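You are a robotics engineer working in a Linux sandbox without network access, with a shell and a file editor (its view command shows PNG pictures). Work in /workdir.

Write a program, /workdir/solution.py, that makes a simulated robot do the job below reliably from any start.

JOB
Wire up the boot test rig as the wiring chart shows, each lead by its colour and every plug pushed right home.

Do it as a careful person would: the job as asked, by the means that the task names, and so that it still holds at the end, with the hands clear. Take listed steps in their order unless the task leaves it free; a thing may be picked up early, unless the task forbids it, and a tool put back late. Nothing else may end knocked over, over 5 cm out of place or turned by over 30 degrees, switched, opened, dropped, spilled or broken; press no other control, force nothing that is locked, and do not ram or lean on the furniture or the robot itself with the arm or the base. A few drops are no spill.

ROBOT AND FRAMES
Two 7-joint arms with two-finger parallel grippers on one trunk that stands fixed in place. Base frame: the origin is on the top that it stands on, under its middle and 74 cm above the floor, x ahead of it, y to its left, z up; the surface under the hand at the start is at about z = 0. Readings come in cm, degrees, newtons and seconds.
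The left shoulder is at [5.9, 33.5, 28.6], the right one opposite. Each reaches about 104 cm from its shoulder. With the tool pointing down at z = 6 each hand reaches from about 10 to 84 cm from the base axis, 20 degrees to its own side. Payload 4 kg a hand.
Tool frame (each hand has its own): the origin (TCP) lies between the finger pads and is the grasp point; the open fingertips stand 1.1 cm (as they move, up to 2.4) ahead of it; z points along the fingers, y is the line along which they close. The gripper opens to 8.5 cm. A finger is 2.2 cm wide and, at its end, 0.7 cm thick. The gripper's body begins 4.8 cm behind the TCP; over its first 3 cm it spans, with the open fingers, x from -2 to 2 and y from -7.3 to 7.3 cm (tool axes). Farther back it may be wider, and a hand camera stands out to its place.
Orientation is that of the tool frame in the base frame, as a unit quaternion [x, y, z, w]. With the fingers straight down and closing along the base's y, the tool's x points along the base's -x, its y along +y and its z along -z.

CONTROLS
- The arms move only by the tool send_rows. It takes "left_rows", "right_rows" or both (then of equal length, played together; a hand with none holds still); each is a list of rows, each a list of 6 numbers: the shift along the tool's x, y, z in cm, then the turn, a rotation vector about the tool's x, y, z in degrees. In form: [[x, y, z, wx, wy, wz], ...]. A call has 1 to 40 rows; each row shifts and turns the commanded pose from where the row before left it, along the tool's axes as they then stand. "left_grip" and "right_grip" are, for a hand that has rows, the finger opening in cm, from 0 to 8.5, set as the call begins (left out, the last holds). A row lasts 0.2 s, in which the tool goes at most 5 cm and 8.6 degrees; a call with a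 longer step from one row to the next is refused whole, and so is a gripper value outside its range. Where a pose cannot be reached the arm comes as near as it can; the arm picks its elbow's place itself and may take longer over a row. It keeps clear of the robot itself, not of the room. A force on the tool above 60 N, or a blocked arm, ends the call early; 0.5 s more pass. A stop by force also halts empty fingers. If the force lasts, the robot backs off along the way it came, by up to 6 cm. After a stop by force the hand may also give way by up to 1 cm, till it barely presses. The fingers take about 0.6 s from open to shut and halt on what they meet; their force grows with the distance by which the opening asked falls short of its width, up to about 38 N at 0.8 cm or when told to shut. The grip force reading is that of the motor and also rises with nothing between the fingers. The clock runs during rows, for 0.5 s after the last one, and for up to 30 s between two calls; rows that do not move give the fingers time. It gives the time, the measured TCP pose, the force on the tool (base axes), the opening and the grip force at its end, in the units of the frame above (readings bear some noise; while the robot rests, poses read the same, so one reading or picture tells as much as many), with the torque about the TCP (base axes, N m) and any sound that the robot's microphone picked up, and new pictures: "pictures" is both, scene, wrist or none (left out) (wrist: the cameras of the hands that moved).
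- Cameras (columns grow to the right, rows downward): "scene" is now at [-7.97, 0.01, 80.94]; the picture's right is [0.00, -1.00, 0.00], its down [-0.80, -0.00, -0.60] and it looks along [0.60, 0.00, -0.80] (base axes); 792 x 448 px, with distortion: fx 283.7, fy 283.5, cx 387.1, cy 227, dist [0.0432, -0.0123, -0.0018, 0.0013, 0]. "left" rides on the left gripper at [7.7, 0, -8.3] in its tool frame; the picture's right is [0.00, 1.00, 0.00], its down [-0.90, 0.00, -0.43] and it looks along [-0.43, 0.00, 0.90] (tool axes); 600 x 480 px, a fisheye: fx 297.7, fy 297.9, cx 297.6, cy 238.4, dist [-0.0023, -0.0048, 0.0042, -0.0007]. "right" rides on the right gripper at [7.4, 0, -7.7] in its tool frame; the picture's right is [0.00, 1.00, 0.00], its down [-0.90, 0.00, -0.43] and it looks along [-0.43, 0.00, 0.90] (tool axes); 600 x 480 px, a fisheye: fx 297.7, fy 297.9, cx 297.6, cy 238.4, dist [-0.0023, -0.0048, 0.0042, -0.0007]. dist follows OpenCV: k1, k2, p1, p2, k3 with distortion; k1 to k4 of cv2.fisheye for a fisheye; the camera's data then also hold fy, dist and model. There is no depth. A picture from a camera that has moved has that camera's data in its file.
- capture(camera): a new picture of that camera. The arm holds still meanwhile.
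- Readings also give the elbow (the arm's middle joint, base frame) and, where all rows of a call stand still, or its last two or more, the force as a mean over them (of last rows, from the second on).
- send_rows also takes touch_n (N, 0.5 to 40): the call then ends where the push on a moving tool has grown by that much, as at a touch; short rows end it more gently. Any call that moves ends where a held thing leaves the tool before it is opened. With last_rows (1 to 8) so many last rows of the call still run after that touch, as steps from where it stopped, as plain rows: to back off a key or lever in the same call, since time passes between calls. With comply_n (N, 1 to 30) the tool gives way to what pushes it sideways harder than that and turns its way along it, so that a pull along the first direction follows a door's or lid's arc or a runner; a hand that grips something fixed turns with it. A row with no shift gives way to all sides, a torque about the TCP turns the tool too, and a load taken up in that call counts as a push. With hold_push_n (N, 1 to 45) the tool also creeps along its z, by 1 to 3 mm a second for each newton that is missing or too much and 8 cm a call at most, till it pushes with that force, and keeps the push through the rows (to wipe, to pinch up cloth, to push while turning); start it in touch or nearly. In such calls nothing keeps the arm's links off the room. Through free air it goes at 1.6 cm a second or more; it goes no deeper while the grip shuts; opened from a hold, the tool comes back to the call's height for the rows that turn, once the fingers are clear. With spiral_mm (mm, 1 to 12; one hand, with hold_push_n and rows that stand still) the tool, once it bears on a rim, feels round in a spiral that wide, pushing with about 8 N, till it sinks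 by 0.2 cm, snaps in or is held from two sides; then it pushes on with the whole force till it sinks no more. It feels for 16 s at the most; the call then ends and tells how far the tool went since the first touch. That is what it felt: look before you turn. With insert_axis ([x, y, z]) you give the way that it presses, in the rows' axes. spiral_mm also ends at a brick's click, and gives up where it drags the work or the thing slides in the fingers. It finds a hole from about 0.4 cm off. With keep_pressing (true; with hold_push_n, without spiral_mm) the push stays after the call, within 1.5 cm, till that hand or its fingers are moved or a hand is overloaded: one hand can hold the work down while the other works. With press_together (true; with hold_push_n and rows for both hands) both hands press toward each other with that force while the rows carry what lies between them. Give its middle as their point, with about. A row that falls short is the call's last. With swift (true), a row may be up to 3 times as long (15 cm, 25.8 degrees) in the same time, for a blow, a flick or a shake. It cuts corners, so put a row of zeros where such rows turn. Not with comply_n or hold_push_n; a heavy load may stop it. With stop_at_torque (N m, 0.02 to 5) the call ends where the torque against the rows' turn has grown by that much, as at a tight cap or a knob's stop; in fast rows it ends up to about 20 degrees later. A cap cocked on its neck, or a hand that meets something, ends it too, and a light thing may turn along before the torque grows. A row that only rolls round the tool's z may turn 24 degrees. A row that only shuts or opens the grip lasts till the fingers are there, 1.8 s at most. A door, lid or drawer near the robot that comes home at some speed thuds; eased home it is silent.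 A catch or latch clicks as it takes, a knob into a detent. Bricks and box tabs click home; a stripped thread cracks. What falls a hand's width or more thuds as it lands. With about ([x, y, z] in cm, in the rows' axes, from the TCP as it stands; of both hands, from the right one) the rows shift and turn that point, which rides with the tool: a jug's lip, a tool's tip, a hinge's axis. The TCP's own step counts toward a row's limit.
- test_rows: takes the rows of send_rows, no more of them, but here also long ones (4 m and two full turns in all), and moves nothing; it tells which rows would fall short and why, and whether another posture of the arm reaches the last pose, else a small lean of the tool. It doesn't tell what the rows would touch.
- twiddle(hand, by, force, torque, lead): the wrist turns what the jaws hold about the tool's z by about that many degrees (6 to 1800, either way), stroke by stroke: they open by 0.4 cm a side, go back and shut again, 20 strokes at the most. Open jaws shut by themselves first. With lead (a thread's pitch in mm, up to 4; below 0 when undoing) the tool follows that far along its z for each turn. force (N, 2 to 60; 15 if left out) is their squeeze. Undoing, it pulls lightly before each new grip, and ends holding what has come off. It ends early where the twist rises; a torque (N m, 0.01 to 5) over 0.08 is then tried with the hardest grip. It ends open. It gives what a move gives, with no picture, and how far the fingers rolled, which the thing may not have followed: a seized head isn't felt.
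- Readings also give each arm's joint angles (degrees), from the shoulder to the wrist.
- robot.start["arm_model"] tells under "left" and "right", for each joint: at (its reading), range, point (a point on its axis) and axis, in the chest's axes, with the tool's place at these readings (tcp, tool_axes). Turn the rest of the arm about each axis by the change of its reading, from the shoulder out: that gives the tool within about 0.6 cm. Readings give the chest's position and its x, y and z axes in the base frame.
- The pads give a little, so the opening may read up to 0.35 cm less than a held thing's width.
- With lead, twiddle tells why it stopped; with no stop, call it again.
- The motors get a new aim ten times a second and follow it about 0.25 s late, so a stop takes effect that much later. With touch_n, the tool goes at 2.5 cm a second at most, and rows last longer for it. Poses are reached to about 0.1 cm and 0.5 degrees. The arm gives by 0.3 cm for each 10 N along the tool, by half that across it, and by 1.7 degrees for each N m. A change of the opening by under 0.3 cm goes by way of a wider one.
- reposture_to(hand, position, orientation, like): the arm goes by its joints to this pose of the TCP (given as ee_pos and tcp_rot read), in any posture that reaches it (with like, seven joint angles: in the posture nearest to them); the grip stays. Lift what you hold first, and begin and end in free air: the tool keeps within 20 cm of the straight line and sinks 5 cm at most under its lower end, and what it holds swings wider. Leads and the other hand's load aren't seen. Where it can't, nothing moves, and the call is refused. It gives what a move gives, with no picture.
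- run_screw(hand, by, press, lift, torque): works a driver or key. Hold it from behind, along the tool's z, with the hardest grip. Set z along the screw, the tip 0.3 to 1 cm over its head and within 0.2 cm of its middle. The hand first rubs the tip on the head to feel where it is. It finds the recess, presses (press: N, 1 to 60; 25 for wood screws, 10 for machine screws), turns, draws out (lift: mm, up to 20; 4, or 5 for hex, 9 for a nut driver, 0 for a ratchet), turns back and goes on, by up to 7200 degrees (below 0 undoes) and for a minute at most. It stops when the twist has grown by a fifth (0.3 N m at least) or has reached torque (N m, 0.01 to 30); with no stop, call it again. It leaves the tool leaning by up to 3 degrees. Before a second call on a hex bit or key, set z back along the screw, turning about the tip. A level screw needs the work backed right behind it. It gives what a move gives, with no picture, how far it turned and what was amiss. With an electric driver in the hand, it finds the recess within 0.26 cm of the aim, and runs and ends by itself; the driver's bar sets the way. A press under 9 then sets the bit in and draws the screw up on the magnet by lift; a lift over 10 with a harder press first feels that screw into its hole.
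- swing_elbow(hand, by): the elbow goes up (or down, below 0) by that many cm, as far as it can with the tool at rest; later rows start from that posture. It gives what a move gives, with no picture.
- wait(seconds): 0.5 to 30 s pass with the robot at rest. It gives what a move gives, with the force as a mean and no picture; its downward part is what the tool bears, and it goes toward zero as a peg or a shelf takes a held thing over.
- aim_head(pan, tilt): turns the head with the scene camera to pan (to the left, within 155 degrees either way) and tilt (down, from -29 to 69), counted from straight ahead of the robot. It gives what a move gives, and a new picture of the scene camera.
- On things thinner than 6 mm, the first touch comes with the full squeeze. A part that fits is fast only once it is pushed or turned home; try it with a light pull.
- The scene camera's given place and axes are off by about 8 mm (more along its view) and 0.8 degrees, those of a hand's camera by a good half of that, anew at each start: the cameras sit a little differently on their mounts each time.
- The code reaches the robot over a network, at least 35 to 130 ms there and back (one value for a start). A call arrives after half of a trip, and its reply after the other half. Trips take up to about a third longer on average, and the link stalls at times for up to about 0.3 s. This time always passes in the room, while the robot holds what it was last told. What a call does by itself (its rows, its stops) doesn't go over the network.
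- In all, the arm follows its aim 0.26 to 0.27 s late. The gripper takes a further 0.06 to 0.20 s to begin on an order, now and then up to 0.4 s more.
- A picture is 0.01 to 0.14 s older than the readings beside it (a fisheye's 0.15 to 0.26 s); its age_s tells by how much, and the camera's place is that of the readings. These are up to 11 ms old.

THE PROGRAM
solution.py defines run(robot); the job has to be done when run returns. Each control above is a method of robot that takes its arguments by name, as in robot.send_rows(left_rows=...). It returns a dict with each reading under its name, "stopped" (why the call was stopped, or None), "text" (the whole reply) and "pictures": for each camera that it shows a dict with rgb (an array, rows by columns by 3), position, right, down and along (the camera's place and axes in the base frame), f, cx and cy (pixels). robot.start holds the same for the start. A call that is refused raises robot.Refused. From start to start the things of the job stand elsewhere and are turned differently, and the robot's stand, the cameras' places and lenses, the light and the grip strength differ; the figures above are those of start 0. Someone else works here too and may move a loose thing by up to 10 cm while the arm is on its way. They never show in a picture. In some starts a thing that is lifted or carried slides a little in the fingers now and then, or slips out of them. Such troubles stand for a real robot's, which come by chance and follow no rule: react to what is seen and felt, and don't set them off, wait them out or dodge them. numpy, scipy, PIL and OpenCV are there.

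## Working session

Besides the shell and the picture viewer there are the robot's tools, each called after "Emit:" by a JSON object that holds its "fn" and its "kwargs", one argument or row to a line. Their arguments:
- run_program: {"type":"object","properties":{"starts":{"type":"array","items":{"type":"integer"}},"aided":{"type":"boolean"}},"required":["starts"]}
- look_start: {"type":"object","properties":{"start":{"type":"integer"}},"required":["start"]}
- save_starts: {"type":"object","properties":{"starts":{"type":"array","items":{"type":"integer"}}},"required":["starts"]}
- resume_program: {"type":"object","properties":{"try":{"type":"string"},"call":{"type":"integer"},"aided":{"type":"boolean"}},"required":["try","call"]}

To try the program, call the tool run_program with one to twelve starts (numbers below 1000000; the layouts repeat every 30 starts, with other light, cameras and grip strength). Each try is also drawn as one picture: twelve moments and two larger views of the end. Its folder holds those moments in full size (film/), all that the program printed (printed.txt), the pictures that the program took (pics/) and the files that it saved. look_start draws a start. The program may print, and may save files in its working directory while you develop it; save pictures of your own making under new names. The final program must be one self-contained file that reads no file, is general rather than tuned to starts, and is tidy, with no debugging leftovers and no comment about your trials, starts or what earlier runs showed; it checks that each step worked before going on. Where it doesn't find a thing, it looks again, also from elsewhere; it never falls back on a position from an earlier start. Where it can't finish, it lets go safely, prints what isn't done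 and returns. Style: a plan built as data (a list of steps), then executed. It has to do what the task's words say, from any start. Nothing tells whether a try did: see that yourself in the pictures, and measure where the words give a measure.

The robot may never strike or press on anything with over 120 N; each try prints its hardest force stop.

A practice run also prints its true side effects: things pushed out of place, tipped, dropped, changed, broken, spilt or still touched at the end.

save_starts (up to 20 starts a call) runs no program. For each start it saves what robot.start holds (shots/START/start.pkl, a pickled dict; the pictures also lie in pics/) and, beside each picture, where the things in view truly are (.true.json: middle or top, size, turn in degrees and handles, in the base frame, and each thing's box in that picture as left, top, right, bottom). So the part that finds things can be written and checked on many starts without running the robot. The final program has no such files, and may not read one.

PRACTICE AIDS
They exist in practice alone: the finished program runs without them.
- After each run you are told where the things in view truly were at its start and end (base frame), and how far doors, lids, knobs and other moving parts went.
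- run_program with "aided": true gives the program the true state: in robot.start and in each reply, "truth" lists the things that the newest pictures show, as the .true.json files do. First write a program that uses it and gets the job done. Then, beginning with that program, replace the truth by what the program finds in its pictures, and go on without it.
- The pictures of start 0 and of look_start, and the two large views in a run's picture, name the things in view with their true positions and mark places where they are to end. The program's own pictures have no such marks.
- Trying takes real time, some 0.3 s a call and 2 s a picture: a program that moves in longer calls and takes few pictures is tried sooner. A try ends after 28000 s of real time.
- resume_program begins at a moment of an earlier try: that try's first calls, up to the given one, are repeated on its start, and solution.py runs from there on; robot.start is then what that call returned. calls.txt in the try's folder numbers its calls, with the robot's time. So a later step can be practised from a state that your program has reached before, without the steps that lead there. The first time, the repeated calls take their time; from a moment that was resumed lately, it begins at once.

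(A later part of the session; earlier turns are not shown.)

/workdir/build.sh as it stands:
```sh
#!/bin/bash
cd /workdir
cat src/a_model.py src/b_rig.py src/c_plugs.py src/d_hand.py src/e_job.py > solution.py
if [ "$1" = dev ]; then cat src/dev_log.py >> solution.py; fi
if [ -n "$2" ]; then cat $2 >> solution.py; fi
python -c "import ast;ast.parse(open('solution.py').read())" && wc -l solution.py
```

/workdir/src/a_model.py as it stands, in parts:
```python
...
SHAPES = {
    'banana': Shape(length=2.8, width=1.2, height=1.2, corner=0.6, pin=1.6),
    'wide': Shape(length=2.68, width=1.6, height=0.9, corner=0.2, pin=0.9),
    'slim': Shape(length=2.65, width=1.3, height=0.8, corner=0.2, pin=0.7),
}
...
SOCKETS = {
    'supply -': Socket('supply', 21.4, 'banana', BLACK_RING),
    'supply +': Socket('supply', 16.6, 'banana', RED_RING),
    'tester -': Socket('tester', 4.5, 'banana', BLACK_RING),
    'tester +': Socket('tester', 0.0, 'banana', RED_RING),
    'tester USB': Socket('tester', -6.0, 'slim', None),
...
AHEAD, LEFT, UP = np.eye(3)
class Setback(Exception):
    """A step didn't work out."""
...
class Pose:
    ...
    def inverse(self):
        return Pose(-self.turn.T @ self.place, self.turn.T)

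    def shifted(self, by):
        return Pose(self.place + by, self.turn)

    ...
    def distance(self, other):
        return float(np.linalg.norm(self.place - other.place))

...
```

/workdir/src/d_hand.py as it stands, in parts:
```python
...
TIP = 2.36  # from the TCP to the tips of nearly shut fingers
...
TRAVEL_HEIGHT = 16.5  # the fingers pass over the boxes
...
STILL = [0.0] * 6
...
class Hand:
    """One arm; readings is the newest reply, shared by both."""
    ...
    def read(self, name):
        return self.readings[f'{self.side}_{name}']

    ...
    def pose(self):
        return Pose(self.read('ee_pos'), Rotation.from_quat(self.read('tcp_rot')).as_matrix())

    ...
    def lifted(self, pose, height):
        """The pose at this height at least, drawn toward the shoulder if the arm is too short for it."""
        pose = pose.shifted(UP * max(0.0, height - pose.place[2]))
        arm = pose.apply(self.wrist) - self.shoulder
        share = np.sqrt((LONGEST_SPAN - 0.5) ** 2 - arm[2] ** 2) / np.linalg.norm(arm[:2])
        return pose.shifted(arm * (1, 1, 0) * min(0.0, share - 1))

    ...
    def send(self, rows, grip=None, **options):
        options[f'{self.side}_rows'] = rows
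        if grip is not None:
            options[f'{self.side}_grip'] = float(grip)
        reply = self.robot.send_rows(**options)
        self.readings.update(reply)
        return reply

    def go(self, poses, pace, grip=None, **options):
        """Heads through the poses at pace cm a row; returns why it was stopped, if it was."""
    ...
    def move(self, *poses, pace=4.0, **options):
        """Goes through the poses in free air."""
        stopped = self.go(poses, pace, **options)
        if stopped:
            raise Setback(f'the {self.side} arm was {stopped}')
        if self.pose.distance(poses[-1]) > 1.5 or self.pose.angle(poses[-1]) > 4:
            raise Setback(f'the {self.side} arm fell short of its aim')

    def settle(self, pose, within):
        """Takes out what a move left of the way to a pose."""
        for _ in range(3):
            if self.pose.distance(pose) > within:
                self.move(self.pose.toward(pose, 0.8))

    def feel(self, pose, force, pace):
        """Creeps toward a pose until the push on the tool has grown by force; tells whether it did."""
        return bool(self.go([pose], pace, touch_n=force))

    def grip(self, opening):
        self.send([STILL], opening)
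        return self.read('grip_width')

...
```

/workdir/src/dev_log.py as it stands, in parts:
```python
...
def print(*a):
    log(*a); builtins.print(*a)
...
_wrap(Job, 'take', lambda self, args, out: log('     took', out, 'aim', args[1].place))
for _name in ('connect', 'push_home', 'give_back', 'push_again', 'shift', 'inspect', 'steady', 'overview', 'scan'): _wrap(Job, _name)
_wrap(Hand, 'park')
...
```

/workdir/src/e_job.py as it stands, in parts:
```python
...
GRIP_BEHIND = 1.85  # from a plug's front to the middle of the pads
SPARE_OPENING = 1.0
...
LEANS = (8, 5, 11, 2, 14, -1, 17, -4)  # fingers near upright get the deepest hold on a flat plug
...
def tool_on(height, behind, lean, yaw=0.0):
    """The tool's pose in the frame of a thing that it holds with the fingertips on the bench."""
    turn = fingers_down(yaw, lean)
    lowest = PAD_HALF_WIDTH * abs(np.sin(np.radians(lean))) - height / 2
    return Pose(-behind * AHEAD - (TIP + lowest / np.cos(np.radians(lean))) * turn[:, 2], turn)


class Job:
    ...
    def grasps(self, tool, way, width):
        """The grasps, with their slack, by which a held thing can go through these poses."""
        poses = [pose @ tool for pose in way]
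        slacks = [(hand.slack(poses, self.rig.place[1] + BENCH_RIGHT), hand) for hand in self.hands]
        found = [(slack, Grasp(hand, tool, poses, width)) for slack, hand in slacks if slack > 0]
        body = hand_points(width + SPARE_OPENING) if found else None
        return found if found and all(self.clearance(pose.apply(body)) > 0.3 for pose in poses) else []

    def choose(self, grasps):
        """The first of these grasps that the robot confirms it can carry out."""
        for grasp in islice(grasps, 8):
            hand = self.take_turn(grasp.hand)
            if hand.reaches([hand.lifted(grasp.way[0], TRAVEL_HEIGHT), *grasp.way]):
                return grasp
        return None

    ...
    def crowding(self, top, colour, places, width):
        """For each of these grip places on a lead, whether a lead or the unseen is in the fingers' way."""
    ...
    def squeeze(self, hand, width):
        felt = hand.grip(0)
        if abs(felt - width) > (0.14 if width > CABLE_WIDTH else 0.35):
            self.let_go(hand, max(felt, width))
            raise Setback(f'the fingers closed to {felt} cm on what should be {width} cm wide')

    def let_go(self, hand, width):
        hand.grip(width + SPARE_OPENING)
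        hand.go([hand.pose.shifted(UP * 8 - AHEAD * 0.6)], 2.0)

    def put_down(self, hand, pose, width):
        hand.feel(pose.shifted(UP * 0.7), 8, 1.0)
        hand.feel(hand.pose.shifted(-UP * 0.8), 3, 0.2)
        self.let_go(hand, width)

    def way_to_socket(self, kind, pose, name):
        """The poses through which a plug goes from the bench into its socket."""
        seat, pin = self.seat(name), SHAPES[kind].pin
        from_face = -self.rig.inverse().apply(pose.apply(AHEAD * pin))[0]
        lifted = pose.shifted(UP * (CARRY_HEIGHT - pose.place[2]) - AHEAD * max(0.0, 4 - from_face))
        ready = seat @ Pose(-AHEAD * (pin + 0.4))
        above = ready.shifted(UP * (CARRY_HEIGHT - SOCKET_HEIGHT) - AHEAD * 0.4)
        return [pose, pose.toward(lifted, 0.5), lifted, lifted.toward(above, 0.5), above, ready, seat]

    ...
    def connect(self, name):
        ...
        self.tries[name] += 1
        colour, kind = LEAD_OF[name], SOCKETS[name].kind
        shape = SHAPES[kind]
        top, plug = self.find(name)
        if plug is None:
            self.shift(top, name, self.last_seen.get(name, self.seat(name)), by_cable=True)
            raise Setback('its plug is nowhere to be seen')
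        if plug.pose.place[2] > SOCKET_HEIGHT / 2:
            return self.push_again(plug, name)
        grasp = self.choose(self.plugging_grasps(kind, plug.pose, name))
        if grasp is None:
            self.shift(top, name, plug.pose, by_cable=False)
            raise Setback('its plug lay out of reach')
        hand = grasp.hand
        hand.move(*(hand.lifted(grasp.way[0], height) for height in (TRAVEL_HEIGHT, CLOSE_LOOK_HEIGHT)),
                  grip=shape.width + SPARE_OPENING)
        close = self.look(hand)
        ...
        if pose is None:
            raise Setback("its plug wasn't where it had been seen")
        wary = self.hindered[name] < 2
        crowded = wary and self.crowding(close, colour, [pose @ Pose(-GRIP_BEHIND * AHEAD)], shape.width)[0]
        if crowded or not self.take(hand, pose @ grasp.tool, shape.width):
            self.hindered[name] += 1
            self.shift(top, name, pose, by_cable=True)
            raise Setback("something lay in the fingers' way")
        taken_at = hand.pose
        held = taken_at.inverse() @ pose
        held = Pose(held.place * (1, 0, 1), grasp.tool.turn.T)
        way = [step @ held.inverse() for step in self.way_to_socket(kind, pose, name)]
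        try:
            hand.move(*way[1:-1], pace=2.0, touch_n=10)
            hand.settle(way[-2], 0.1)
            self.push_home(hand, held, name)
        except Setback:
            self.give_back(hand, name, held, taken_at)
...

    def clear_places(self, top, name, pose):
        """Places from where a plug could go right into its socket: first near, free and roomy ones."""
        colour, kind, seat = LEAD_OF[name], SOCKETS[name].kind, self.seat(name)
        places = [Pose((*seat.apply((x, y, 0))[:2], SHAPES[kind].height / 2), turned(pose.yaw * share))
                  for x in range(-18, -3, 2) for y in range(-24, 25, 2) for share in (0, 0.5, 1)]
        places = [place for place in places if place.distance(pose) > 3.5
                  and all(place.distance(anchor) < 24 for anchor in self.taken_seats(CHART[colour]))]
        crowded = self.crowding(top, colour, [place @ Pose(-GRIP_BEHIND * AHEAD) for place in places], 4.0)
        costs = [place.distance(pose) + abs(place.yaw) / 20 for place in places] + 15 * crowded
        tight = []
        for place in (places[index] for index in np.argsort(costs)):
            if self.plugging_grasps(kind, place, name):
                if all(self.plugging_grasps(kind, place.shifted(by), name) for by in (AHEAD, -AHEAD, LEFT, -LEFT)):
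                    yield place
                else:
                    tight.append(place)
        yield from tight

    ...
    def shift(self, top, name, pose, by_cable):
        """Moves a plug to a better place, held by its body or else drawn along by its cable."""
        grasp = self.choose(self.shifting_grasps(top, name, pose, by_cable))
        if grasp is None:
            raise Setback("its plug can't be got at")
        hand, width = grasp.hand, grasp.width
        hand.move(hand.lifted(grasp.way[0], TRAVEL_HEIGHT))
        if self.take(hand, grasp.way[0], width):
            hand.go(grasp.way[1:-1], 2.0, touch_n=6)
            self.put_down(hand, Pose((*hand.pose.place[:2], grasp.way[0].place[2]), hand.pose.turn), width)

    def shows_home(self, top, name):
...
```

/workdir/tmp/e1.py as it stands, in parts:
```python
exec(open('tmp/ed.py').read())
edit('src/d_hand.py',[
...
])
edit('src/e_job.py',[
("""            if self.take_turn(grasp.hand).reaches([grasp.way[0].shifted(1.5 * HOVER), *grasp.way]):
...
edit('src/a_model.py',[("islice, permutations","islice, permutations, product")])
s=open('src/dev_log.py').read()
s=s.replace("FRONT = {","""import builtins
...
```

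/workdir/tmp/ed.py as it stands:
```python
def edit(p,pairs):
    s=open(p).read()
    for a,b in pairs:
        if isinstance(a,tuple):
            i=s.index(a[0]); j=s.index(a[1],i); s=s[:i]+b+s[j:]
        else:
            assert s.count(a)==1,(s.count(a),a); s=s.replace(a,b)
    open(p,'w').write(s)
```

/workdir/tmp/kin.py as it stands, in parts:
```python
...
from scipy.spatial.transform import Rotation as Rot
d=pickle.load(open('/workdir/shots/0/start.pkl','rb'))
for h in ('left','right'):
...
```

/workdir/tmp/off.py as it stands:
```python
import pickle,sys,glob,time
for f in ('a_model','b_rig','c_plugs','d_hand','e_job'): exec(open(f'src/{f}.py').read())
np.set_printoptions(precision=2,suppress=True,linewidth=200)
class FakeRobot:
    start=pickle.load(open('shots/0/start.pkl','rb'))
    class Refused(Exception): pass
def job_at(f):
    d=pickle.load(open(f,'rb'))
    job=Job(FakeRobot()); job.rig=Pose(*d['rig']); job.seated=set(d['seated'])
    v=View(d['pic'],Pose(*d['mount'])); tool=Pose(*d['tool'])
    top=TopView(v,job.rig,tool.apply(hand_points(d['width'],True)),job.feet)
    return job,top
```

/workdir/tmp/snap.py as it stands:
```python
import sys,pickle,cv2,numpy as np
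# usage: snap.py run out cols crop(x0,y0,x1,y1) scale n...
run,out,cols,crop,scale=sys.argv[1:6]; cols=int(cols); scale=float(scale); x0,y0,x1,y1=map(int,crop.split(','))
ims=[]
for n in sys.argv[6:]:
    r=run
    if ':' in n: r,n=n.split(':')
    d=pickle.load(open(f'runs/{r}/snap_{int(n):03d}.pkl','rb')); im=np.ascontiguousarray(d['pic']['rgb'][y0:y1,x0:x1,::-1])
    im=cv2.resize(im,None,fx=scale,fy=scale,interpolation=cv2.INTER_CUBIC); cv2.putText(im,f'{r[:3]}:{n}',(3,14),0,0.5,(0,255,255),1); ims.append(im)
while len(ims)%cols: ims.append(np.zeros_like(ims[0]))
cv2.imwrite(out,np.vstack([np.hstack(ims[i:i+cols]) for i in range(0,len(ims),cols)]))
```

View /workdir/tmp/a.png

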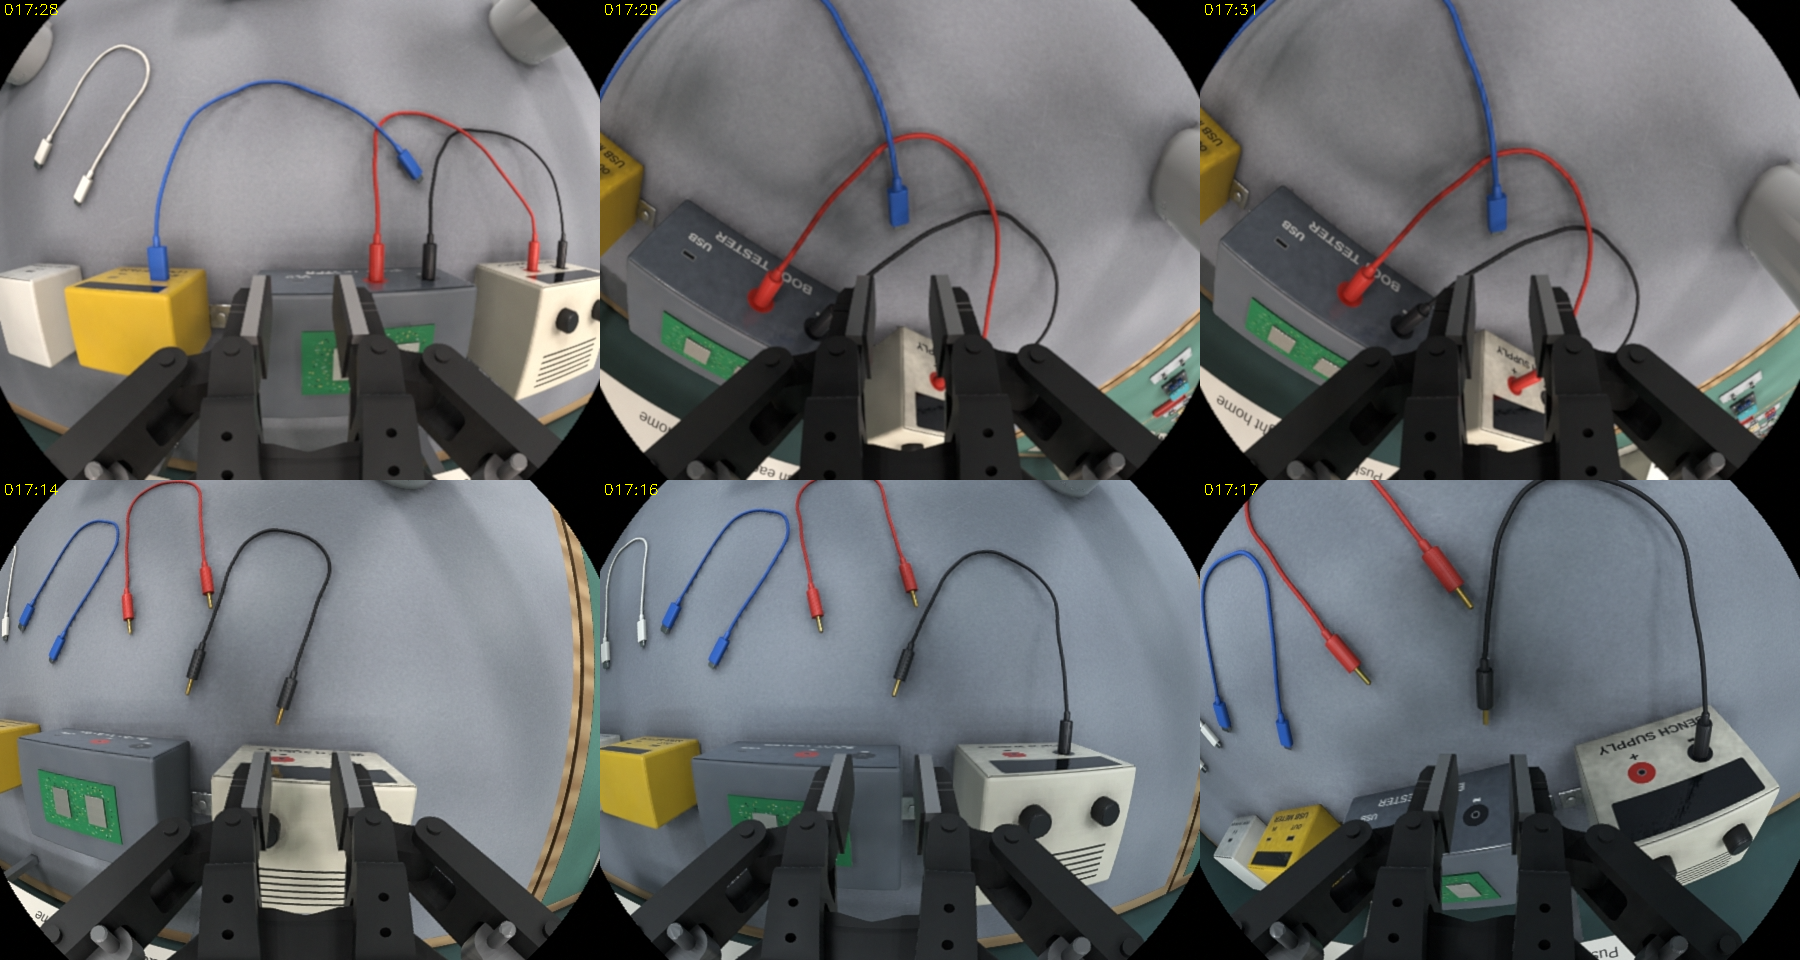

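```bash
cd /workdir; grep -n -E "^ *2[2-4][0-9]" runs/017_start70/calls.txt | cut -c1-200 | head -40; sed -n 1,3p runs/017_start70/calls.txt; grep -E "SNAP|connect" runs/017_start39/log.txt | sed 's/.*SNAP/SNAP/' | tr '\n' ' '; python tmp/snap.py 017_start39 tmp/a.png 3 0,0,600,480 1 18 19 20 21 22 30; cat tmp/exp_push.py | head -50
```

```text
220:220 436.7 s send_rows
221:221 437.7 s send_rows
222:222 445.4 s send_rows
223:223 446.3 s send_rows
224:224 450.4 s send_rows
225:225 452.2 s send_rows
226:226 453.4 s send_rows
227:227 455.0 s send_rows
228:228 455.1 s test_rows
229:229 456.7 s send_rows
230:230 457.5 s send_rows
231:231 457.8 s test_rows
232:232 461.1 s send_rows
233:233 461.9 s send_rows
234:234 463.6 s send_rows
235:235 465.0 s send_rows
236:236 466.0 s send_rows
237:237 468.0 s send_rows
238:238 469.0 s send_rows
239:239 478.2 s send_rows
240:240 495.8 s send_rows
241:241 497.5 s send_rows
242:242 502.8 s send_rows
243:243 505.1 s send_rows
244:244 507.1 s send_rows
245:245 508.3 s send_rows
246:246 510.0 s send_rows
247:247 511.4 s send_rows
248:248 512.2 s send_rows
249:249 515.4 s send_rows
1 1.8 s send_rows
2 18.6 s reposture_to
3 20.4 s send_rows
SNAP 1 SNAP 2 SNAP 3 SNAP 4 SNAP 5 SNAP 6 SNAP 7 SNAP 8 SNAP 9 SNAP 10 SNAP 11 SNAP 12 SNAP 13    > connect supply -  SNAP 14 SNAP 15    > connect tester -  SNAP 16 SNAP 17    > connect supply +  SNAP 18 SNAP 19    > connect tester +  SNAP 20 SNAP 21    > connect tester USB  SNAP 22 SNAP 23    > connect meter OUT  SNAP 24 SNAP 25    > connect meter IN  SNAP 26 SNAP 27    > connect charger 5V  SNAP 28 SNAP 29 SNAP 30 SNAP 31 SNAP 32 
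GRIP_BEHIND = 1.9
def run(robot):
    global JOB
    JOB = job = Job(robot)
    job.make_room()
    L, R = job.hands
    for h in (L, R):
        r = robot.reposture_to(hand=h.side, position=[44, 33 * h.outward, 50], orientation=Rotation.from_matrix(fingers_down(30 * h.outward)).as_quat().tolist(), like=[-10, 12, -15, 60, 5, 108, 150])
        h.readings.update(r)
    job.rig = Pose((40.0, -4.5, 0))
    hand = job.take_turn(L)
    hand.move(Pose((40, 10, 20), fingers_down()))
    def take(colour, kind, lean):
        view = job.overview(-8)
        plug = min([p for p in true_plugs(view.picture['truth'], colour) if p.kind == kind], key=lambda p: p.pose.place[1])
        shape = SHAPES[plug.kind]
        tool = tool_on_plug(plug.kind, lean, 0.0)
        pick = plug.pose @ tool
        hand.move(pick.shifted(UP * 13), pick.shifted(UP * 5), pick.shifted(UP * 1.0), pace=2.0, grip=shape.width + 1.0)
        hand.settle(pick.shifted(UP * 1.0), 0.15)
        hand.feel(-UP * 0.55, 3, 0.2)
        print('first', hand.pose.place - pick.place, hand.read('force'))
        print('narrow', hand.grip(shape.width + 0.25))
        hand.feel(-UP * 0.9, 4, 0.15)
        print('touch at', hand.pose.place - pick.place, hand.read('force'))
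        width = hand.grip(0)
        print('shut', hand.pose.place - pick.place, hand.read('force'), width, hand.read('grasp_force'))
        held = hand.pose.inverse() @ plug.pose
        return plug, Pose(held.place * (1, 0, 1), tool.turn.T)
    plug, held = take('blue', 'slim', 3)
    hand.move(hand.pose.shifted(UP * 0.15 - LEFT * 2.5), pace=1)
    print('dragged', hand.read('grip_width'))
    hand.grip(2.3)
    hand.move(hand.pose.shifted(UP * 8))
    for colour, kind, name, lean in (('blue', 'slim', 'tester USB', 2), ('blue', 'wide', 'meter OUT', 5)):
        plug, held = take(colour, kind, lean)
        shape = SHAPES[kind]
        ready = job.seat(name).shifted(-AHEAD * (shape.pin + 0.3)) @ held.inverse()
        above = ready.shifted(UP * (CARRY_HEIGHT - SOCKET_HEIGHT) - AHEAD * 0.6)
        hand.move(hand.pose.shifted(UP * (CARRY_HEIGHT - 0.5)), above, ready, pace=2.0)
        job.note(hand.look(), plug, hand, held)
        def where(): return (job.seat(name).inverse() @ hand.pose @ held).place
        for dy, dz in ((0, 0), (0.1, 0), (-0.1, 0), (0, 0.1), (0, -0.1), (0.2, 0), (-0.2, 0), (0, 0.2), (0, -0.2), (0.3, 0), (0, 0.3), (0, -0.3)):
            aim = ready.shifted((0, dy, dz))
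            hand.move(aim); hand.settle(aim, 0.05)
            a = where()
            stop = hand.feel(AHEAD * (0.3 + shape.pin * 0.5), 7, 0.06)
            print(kind, (dy, dz), 'from', a, 'to', where(), 'in', round(where()[0] + shape.pin, 2), stop, hand.read('force'), hand.read('torque'), hand.read('grip_width'))
            hand.move(hand.pose.shifted(-AHEAD * (where()[0] + shape.pin + 0.3)), pace=0.3)
```

View /workdir/tmp/a.png

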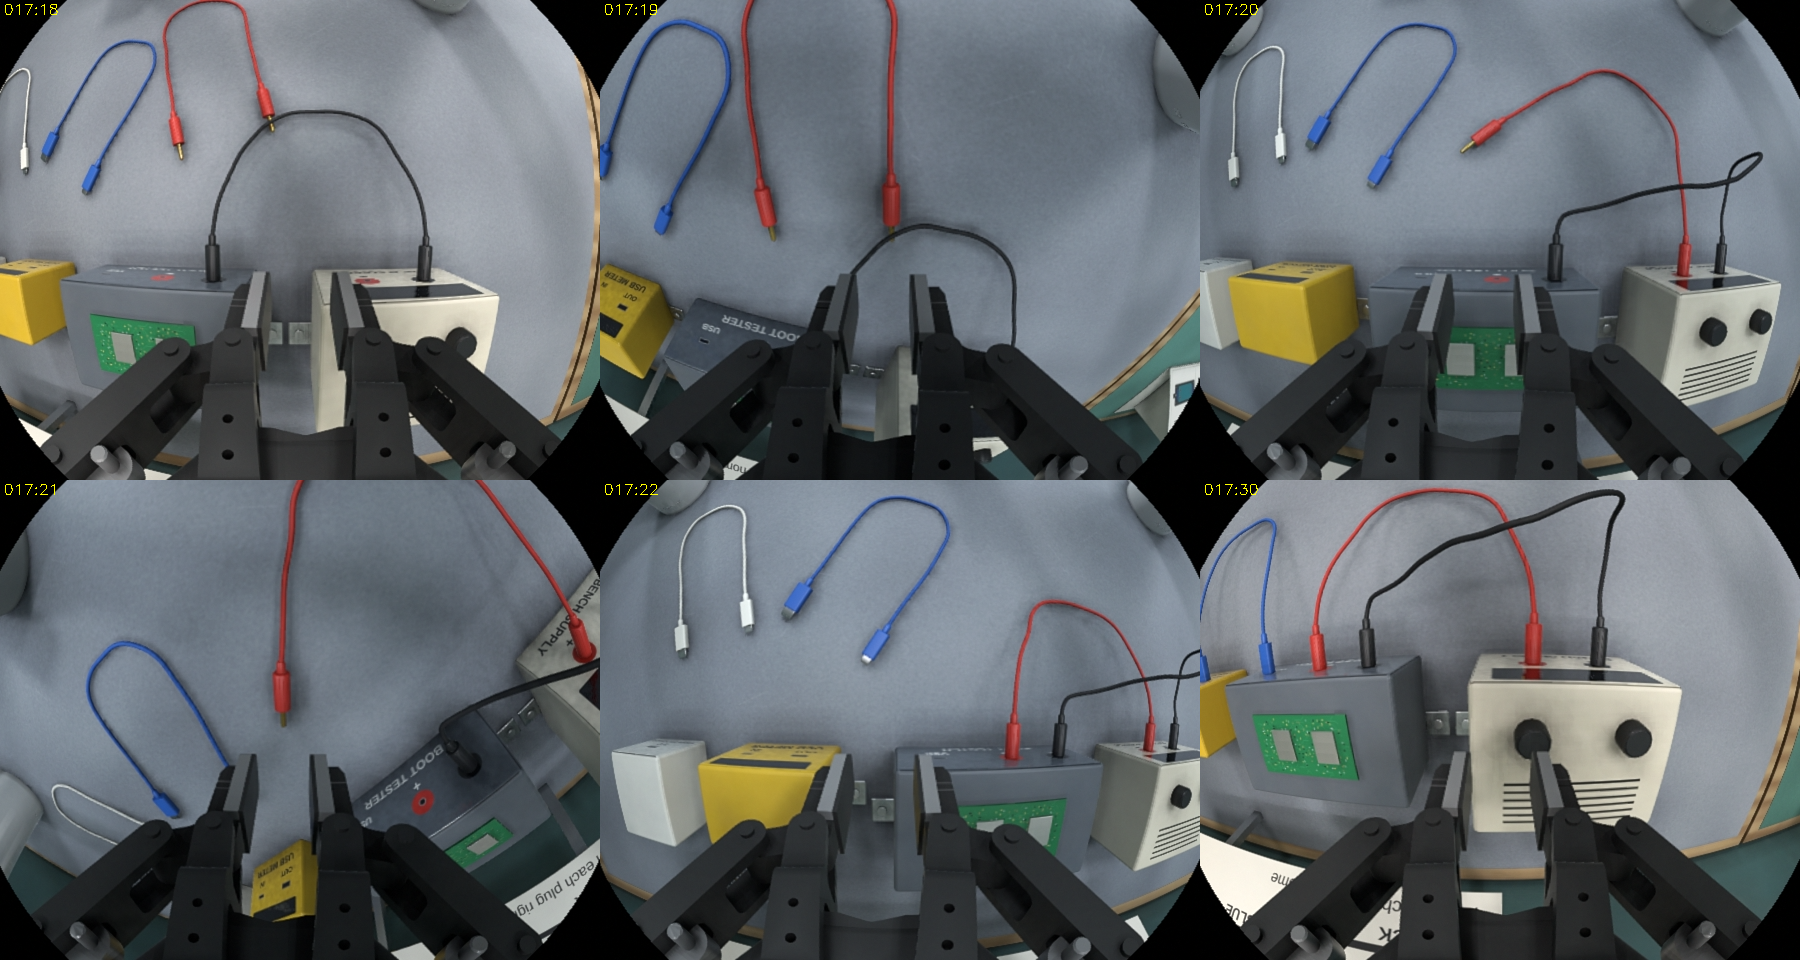

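```bash
cd /workdir; cat > tmp/exp2.py <<'EOF'
def run(robot):
    hand = Hand.__new__(Hand)
    hand.robot, hand.side, hand.readings, hand.mount = robot, 'right', dict(robot.start), None
    def say(tag, r):
        t = r['text']
        print(tag, r['time'], hand.pose.place, 'lean', round(np.degrees(np.arcsin(hand.pose.turn[0, 2])), 1), hand.read('force'), hand.read('torque'), hand.read('grip_width'), r['stopped'], r.get('heard'), [l for l in t.split('\n') if not l.startswith(('left', 'right', 'chest', 'head', 'time'))])
        for x in r.get('truth') or []:
            if 'blue slim' in x['name']: print('    ', x)
    say('pic', hand.send([STILL], pictures='both'))
    held = tool_on(0.8, GRIP_BEHIND, 8).inverse()
    axis = (AHEAD @ hand.pose.turn).tolist()
    say('spiral', hand.send([STILL] * 2, hold_push_n=25, spiral_mm=5, insert_axis=axis))
    say('pic', hand.send([STILL], pictures='both'))
    try:
        say('plain', hand.send([STILL] * 10, hold_push_n=25, insert_axis=(AHEAD @ hand.pose.turn).tolist()))
    except robot.Refused as e:
        print('refused', e)
    say('pic', hand.send([STILL], pictures='both'))
    for turn in (-1, 1, 1, -1):
        try:
            say(f'rock {turn}', hand.send([[0, 0, 0, 0, 1.5 * turn, 0]] * 6, hold_push_n=20, insert_axis=(AHEAD @ hand.pose.turn).tolist(), about=held.place.tolist()))
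        except robot.Refused as e:
            print('refused', e)
        say('pic', hand.send([STILL], pictures='both'))
EOF
./build.sh final tmp/exp2.py
```

```text
1137 solution.py
```

Emit:
{"fn": "resume_program", "kwargs": {
  "try": "017_start70",
  "call": 239,
  "aided": true
}}

```text
start 70: the program ran to its end; ended at 512 s after 13 calls; force stops 0; side effects: rig blue lead a is still touched; picture: runs/018_start70/film.png
truly, at the start (base frame, cm): black lead middle [21.0, 36.8, 0.2]; black banana plug middle [31.7, 40.2, 0.6], turned -96.0 degrees; black banana plug middle [30.7, 31.3, 0.6], turned -96.0 degrees; red lead middle [15.0, 12.6, 0.3]; red banana plug middle [23.1, 20.6, 0.6], turned -69.0 degrees; red banana plug middle [26.0, 12.2, 0.6], turned -68.0 degrees; blue lead middle [17.0, 4.4, 0.3]; blue slim usb plug middle [27.8, 5.2, 0.4], turned -108.0 degrees; blue wide usb plug middle [24.6, -3.2, 0.5], turned -112.0 degrees; white lead middle [16.0, -16.5, 0.2]; white slim usb plug middle [26.6, -18.3, 0.4], turned -125.0 degrees; white wide usb plug middle [21.5, -25.8, 0.5], turned -125.0 degrees
truly, at the end (base frame, cm): black lead middle [24.9, 24.0, 2.5]; black banana plug middle [34.0, 31.9, 5.0], turned -90.0 degrees; black banana plug middle [34.0, 15.0, 5.0], turned -90.0 degrees; red lead middle [24.8, 17.8, 2.6]; red banana plug middle [34.0, 27.1, 5.0], turned -90.0 degrees; red banana plug middle [34.0, 10.5, 5.0], turned -90.0 degrees; blue lead middle [23.9, -1.1, 4.2]; blue slim usb plug middle [33.1, 4.6, 5.6], turned -86.0 degrees; blue wide usb plug middle [33.6, -6.6, 5.1], turned -90.0 degrees; white lead middle [16.0, -16.5, 0.2]; white slim usb plug middle [26.6, -18.3,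 0.4], turned -125.0 degrees; white wide usb plug middle [21.5, -25.8, 0.5], turned -125.0 degrees
ntre': [33.1, 4.6, 5.5], 'size': [1.3, 0.8, 4.2], 'yaw': -86.0, 'tilt': 75, 'foot_top_z': [4.4, 6.6]}
plain 500.1 [32.93  4.53  7.44] lean -0.2 [-25.8, -6.0, 10.0] [-0.11, 0.38, -0.15] 1.31 None None []
     {'name': 'blue slim usb plug', 'centre': [33.2, 4.6, 5.6], 'size': [1.3, 0.8, 4.2], 'yaw': -86.0, 'tilt': 74, 'foot_top_z': [4.4, 6.7]}
pic 500.9 [32.93  4.54  7.44] lean -0.2 [-24.9, -5.9, 8.8] [-0.08, 0.38, -0.19] 1.31 None None []
     {'name': 'blue slim usb plug', 'centre': [33.2, 4.6, 5.6], 'size': [1.3, 0.8, 4.2], 'yaw': -86.0, 'tilt': 74, 'foot_top_z': [4.4, 6.7]}
rock -1 502.8 [32.59  4.56  7.04] lean 9.0 [-23.6, -6.5, 8.4] [-0.06, 0.31, -0.14] 1.31 None None []
     {'name': 'blue slim usb plug', 'centre': [33.1, 4.6, 5.2], 'size': [1.3, 0.8, 4.2], 'yaw': -89.0, 'tilt': 83, 'foot_top_z': [4.4, 6.0]}
pic 503.6 [32.59  4.56  7.04] lean 9.0 [-23.2, -5.9, 7.5] [-0.08, 0.26, -0.18] 1.31 None None []
     {'name': 'blue slim usb plug', 'centre': [33.1, 4.6, 5.2], 'size': [1.3, 0.8, 4.2], 'yaw': -89.0, 'tilt': 83, 'foot_top_z': [4.4, 6.0]}
rock 1 505.5 [32.95  4.54  7.4 ] lean 0.3 [-18.0, -4.0, 6.0] [0.07, 0.31, -0.13] 1.31 None None []
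     {'name': 'blue slim usb plug', 'centre': [33.2, 4.6, 5.5], 'size': [1.3, 0.8, 4.2], 'yaw': -86.0, 'tilt': 75, 'foot_top_z': [4.4, 6.6]}
pic 506.3 [32.95  4.55  7.4 ] lean 0.3 [-18.5, -4.3, 5.4] [0.02, 0.23, -0.15] 1.31 None None []
     {'name': 'blue slim usb plug', 'centre': [33.2, 4.6, 5.5], 'size': [1.3, 0.8, 4.2], 'yaw': -86.0, 'tilt': 75, 'foot_top_z': [4.4, 6.6]}
rock 1 508.1 [33.27  4.54  7.74] lean -8.6 [-17.8, -4.4, 7.2] [-0.03, 0.24, -0.17] 1.31 None None []
     {'name': 'blue slim usb plug', 'centre': [33.2, 4.6, 5.8], 'size': [1.3, 0.8, 4.2], 'yaw': -84.0, 'tilt': 66, 'foot_top_z': [4.5, 7.2]}
pic 508.9 [33.26  4.55  7.74] lean -8.6 [-16.3, -4.8, 8.1] [-0.07, 0.29, -0.15] 1.31 None None []
     {'name': 'blue slim usb plug', 'centre': [33.2, 4.6, 5.8], 'size': [1.3, 0.8, 4.2], 'yaw': -84.0, 'tilt': 66, 'foot_top_z': [4.5, 7.2]}
rock -1 510.8 [32.9   4.55  7.45] lean 0.0 [-22.3, -4.6, 6.5] [-0.07, 0.4, -0.12] 1.31 None None []
     {'name': 'blue slim usb plug', 'centre': [33.1, 4.6, 5.6], 'size': [1.3, 0.8, 4.2], 'yaw': -86.0, 'tilt': 75, 'foot_top_z': [4.4, 6.7]}
pic 511.6 [32.9   4.55  7.45] lean 0.0 [-21.9, -4.5, 7.1] [-0.07, 0.37, -0.16] 1.31 None None []
     {'name': 'blue slim usb plug', 'centre': [33.1, 4.6, 5.6], 'size': [1.3, 0.8, 4.2], 'yaw': -86.0, 'tilt': 75, 'foot_top_z': [4.4, 6.7]}
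```

```bash
cd /workdir; head -12 runs/018_start70/printed.txt | cut -c1-900; ls runs/018_start70/pics; python - <<'EOF'
import cv2,glob,numpy as np
fs=sorted(glob.glob('runs/018_start70/pics/*right.png'))
ims=[cv2.resize(cv2.imread(f)[150:350,200:400],None,fx=2.5,fy=2.5,interpolation=cv2.INTER_CUBIC) for f in fs[:4]]
cv2.imwrite('tmp/a.png',np.hstack(ims))
EOF
```

```text
pic 479.0 [31.68  4.51  7.16] lean 7.9 [0.3, 0.2, 0.1] [0.02, 0.03, -0.02] 1.31 None None []
     {'name': 'blue slim usb plug', 'centre': [32.2, 4.5, 5.3], 'size': [1.3, 0.8, 4.2], 'yaw': -87.0, 'tilt': 82, 'foot_top_z': [4.4, 6.2]}
spiral 496.7 [32.84  4.5   7.43] lean 0.8 [-10.3, -3.7, 5.0] [-0.06, 0.11, -0.07] 1.31 None None ['the right tool went since the first touch: [0.32, -0.03, 0.26]']
     {'name': 'blue slim usb plug', 'centre': [33.1, 4.6, 5.5], 'size': [1.3, 0.8, 4.2], 'yaw': -86.0, 'tilt': 75, 'foot_top_z': [4.4, 6.6]}
pic 497.5 [32.84  4.51  7.43] lean 0.9 [-10.3, -3.8, 4.9] [-0.08, 0.11, -0.11] 1.31 None None []
     {'name': 'blue slim usb plug', 'centre': [33.1, 4.6, 5.5], 'size': [1.3, 0.8, 4.2], 'yaw': -86.0, 'tilt': 75, 'foot_top_z': [4.4, 6.6]}
plain 500.1 [32.93  4.53  7.44] lean -0.2 [-25.8, -6.0, 10.0] [-0.11, 0.38, -0.15] 1.31 None None []
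     {'name': 'blue slim usb plug', 'centre': [33.2, 4.6, 5.6], 'size': [1.3, 0.8, 4.2], 'yaw': -86.0, 'tilt': 74, 'foot_top_z': [4.4, 6.7]}
pic 500.9 [32.93  4.54  7.44] lean -0.2 [-24.9, -5.9, 8.8] [-0.08, 0.38, -0.19] 1.31 None None []
     {'name': 'blue slim usb plug', 'centre': [33.2, 4.6, 5.6], 'size': [1.3, 0.8, 4.2], 'yaw': -86.0, 'tilt': 74, 'foot_top_z': [4.4, 6.7]}
rock -1 502.8 [32.59  4.56  7.04] lean 9.0 [-23.6, -6.5, 8.4] [-0.06, 0.31, -0.14] 1.31 None None []
     {'name': 'blue slim usb plug', 'centre': [33.1, 4.6, 5.2], 'size': [1.3, 0.8, 4.2], 'yaw': -89.0, 'tilt': 83, 'foot_top_z': [4.4, 6.0]}
281_right.json
281_right.png
281_scene.json
281_scene.png
283_right.json
283_right.png
283_scene.json
283_scene.png
285_right.json
285_right.png
285_scene.json
285_scene.png
287_right.json
287_right.png
287_scene.json
287_scene.png
289_right.json
289_right.png
289_scene.json
289_scene.png
291_right.json
291_right.png
291_scene.json
291_scene.png
293_right.json
293_right.png
293_scene.json
293_scene.png
```

View /workdir/tmp/a.png

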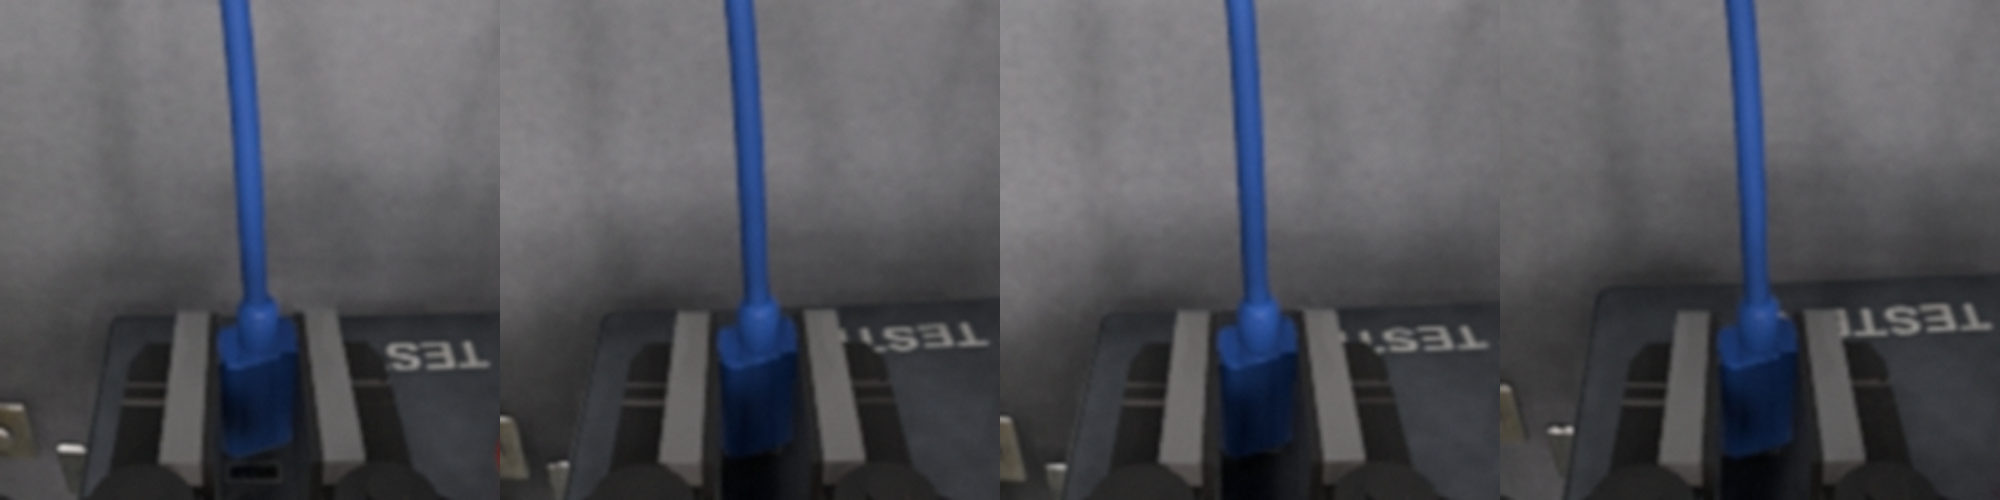

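```bash
cd /workdir; cat > tmp/e2.py <<'EOF'
exec(open('tmp/ed.py').read())
edit('src/e_job.py',[
("    def choose(self, grasps):",'''    def manages(self, hand, tool, way, width):
        return any(grasp.hand is hand for _, grasp in self.grasps(tool, way, width))

    def choose(self, grasps):'''),
("return self.push_again(plug, name)","return self.push_again(top, plug, name)"),
(("        taken_at = hand.pose\n","    def clear_places(self"),'''        held = Pose((hand.pose.inverse() @ pose).place * (1, 0, 1), grasp.tool.turn.T)
        way = self.way_to_socket(kind, pose, name)
        if self.crowding(close, colour, [pose @ Pose(0.8 * AHEAD)], shape.width)[0]:  # a lead lies across the pin
            detour = [pose] + self.way_to_socket(kind, pose @ Pose((-shape.pin - 0.8, 0, 0.3)), name)
            way = detour if self.manages(hand, held.inverse(), detour, shape.width) else way
        try:
            hand.move(*(step @ held.inverse() for step in way[1:-1]), pace=2.0, touch_n=10)
            hand.settle(way[-2] @ held.inverse(), 0.1)
            self.push_home(hand, held, name, was_in=False)
        except Setback:
            self.lay_aside(top, hand, held, name)
            raise

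    def push_home(self, hand, held, name, was_in):
        """Pushes the held plug in until it snaps, tries it with a light pull and lets go."""
        seat, width = self.seat(name), SHAPES[SOCKETS[name].kind].width
        inward = seat.turn[:, 0]
        reply = hand.send([STILL] * 2, hold_push_n=25, spiral_mm=5, insert_axis=(inward @ hand.pose.turn).tolist())
        gap = -(seat.inverse() @ hand.pose @ held).place[0]
        if hand.read('grip_width') < width - 0.3:
            raise Setback('its plug slipped out of the fingers')
        if 'snap' not in str(reply.get('heard')) and not (was_in and gap < 0.2):
            raise Setback("its plug didn't snap in")
        if not hand.feel(hand.pose.shifted(-inward * 0.6), 3, 0.05):
            raise Setback("its plug didn't hold against a light pull")
        self.seated.add(name)
        self.let_go(hand, width)

    def lay_aside(self, top, hand, held, name):
        """After a mishap, lays the plug down where it can lie flat, if the fingers still hold it."""
        kind, seat, width = SOCKETS[name].kind, self.seat(name), hand.read('grip_width')
        if width > 0.5:
            if seat.distance(hand.pose @ held) < 4:
                hand.feel(hand.pose.shifted(-AHEAD * 2.5), 30, 0.5)
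            for place in islice(self.clear_places(top, name, seat.shifted(-AHEAD * 8)), 30):
                way = self.way_to_socket(kind, place, name)[4::-1]
                if self.manages(hand, held.inverse(), way, width):
                    hand.go([step @ held.inverse() for step in way[:-1]], 2.0, touch_n=10)
                    break
            self.put_down(hand, width)
        self.last_seen[name] = hand.pose @ held

    def push_again(self, top, plug, name):
        """Grips a plug that sticks in its socket and pushes it home."""
        shape = SHAPES[plug.kind]
        way = [plug.pose, self.seat(name)]
        grasp = self.choose(grasp for lean in LEANS
                            for _, grasp in self.grasps(tool_on(1.4, GRIP_BEHIND + 0.2, lean), way, shape.width))
        if grasp is None:
            raise Setback("its plug can't be reached in the socket")
        hand, pose = grasp.hand, grasp.way[0]
        hand.move(hand.lifted(pose, TRAVEL_HEIGHT), pose.shifted(UP * 2), pace=2.0, grip=shape.width + SPARE_OPENING)
        hand.move(pose, pace=0.4, touch_n=3)
        self.squeeze(hand, shape.width)
        held = hand.pose.inverse() @ plug.pose
        try:
            self.push_home(hand, held, name, was_in=True)
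        except Setback:
            self.lay_aside(top, hand, held, name)
            raise

'''),
(("    def put_down(self","    def way_to_socket"),'''    def put_down(self, hand, width):
        if not hand.feel(hand.pose.shifted(UP * (TIP + 0.9 - hand.pose.place[2])), 8, 1.0):
            hand.feel(hand.pose.shifted(-UP * 1.0), 3, 0.2)
        self.let_go(hand, width)

'''),
("            self.put_down(hand, Pose((*hand.pose.place[:2], grasp.way[0].place[2]), hand.pose.turn), width)\n","            self.put_down(hand, width)\n"),
("""        crowded = self.crowding(top, colour, [place @ Pose(-GRIP_BEHIND * AHEAD) for place in places], 4.0)
        costs = [place.distance(pose) + abs(place.yaw) / 20 for place in places] + 15 * crowded
""","""        costs = np.array([place.distance(pose) + abs(place.yaw) / 20 for place in places])
        for behind, width, cost in ((GRIP_BEHIND, 4.0, 15), (4.5, 1.0, 8), (7.0, 1.0, 4)):
            costs += cost * self.crowding(top, colour, [place @ Pose(-behind * AHEAD) for place in places], width)
"""),
])
s=open('src/dev_log.py').read().replace("'give_back'","'lay_aside'"); open('src/dev_log.py','w').write(s)
EOF
python tmp/e2.py; python - <<'EOF'
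exec(open('/workdir/tmp/off.py').read().replace("src/","/workdir/src/").replace("shots/","/workdir/shots/"))
for lean in (0,8,16,24,-24): print(lean, (Pose((0,0,0.2))@tool_on(0.4,0,lean)).place)
EOF
```

```text
0 [0.   0.   2.36]
8 [-0.32  0.    2.49]
16 [-0.68  0.    2.57]
24 [-1.07  0.    2.6 ]
-24 [1.07 0.   2.6 ]
```

```bash
cd /workdir; cat > tmp/fault.py <<'EOF'

# ---- fault injection
import random
FAULTED = set()
RNG = random.Random()
_connect = Job.connect
def connect(self, name):
    global NAME
    NAME = name
    return _connect(self, name)
Job.connect = connect
_move = Hand.move
def move(self, *poses, **options):
    if options.get('touch_n') == 10 and NAME not in FAULTED:
        FAULTED.add(NAME)
        RNG.seed(NAME + str(round(JOB.rig.place[0], 2)))
        r = RNG.random()
        if r < 0.5:
            k = RNG.choice([2, 3, 4, 5])
            _move(self, *poses[:k], **options)
            self.grip(3.5); self.grip(0)
            raise Setback(f'FAULT dropped at {k}')
        if r < 0.75:
            _move(self, *poses, **options)
            _move(self, self.pose.shifted(UP * 0.9 + LEFT * 0.6))
            global SKIP
            SKIP = True
            print('FAULT off aim', NAME)
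            return
    return _move(self, *poses, **options)
Hand.move = move
SKIP = False
_settle = Hand.settle
def settle(self, pose, within):
    global SKIP
    if SKIP: SKIP = False; return
    _settle(self, pose, within)
Hand.settle = settle
EOF
./build.sh dev tmp/fault.py
```

```text
1231 solution.py
```

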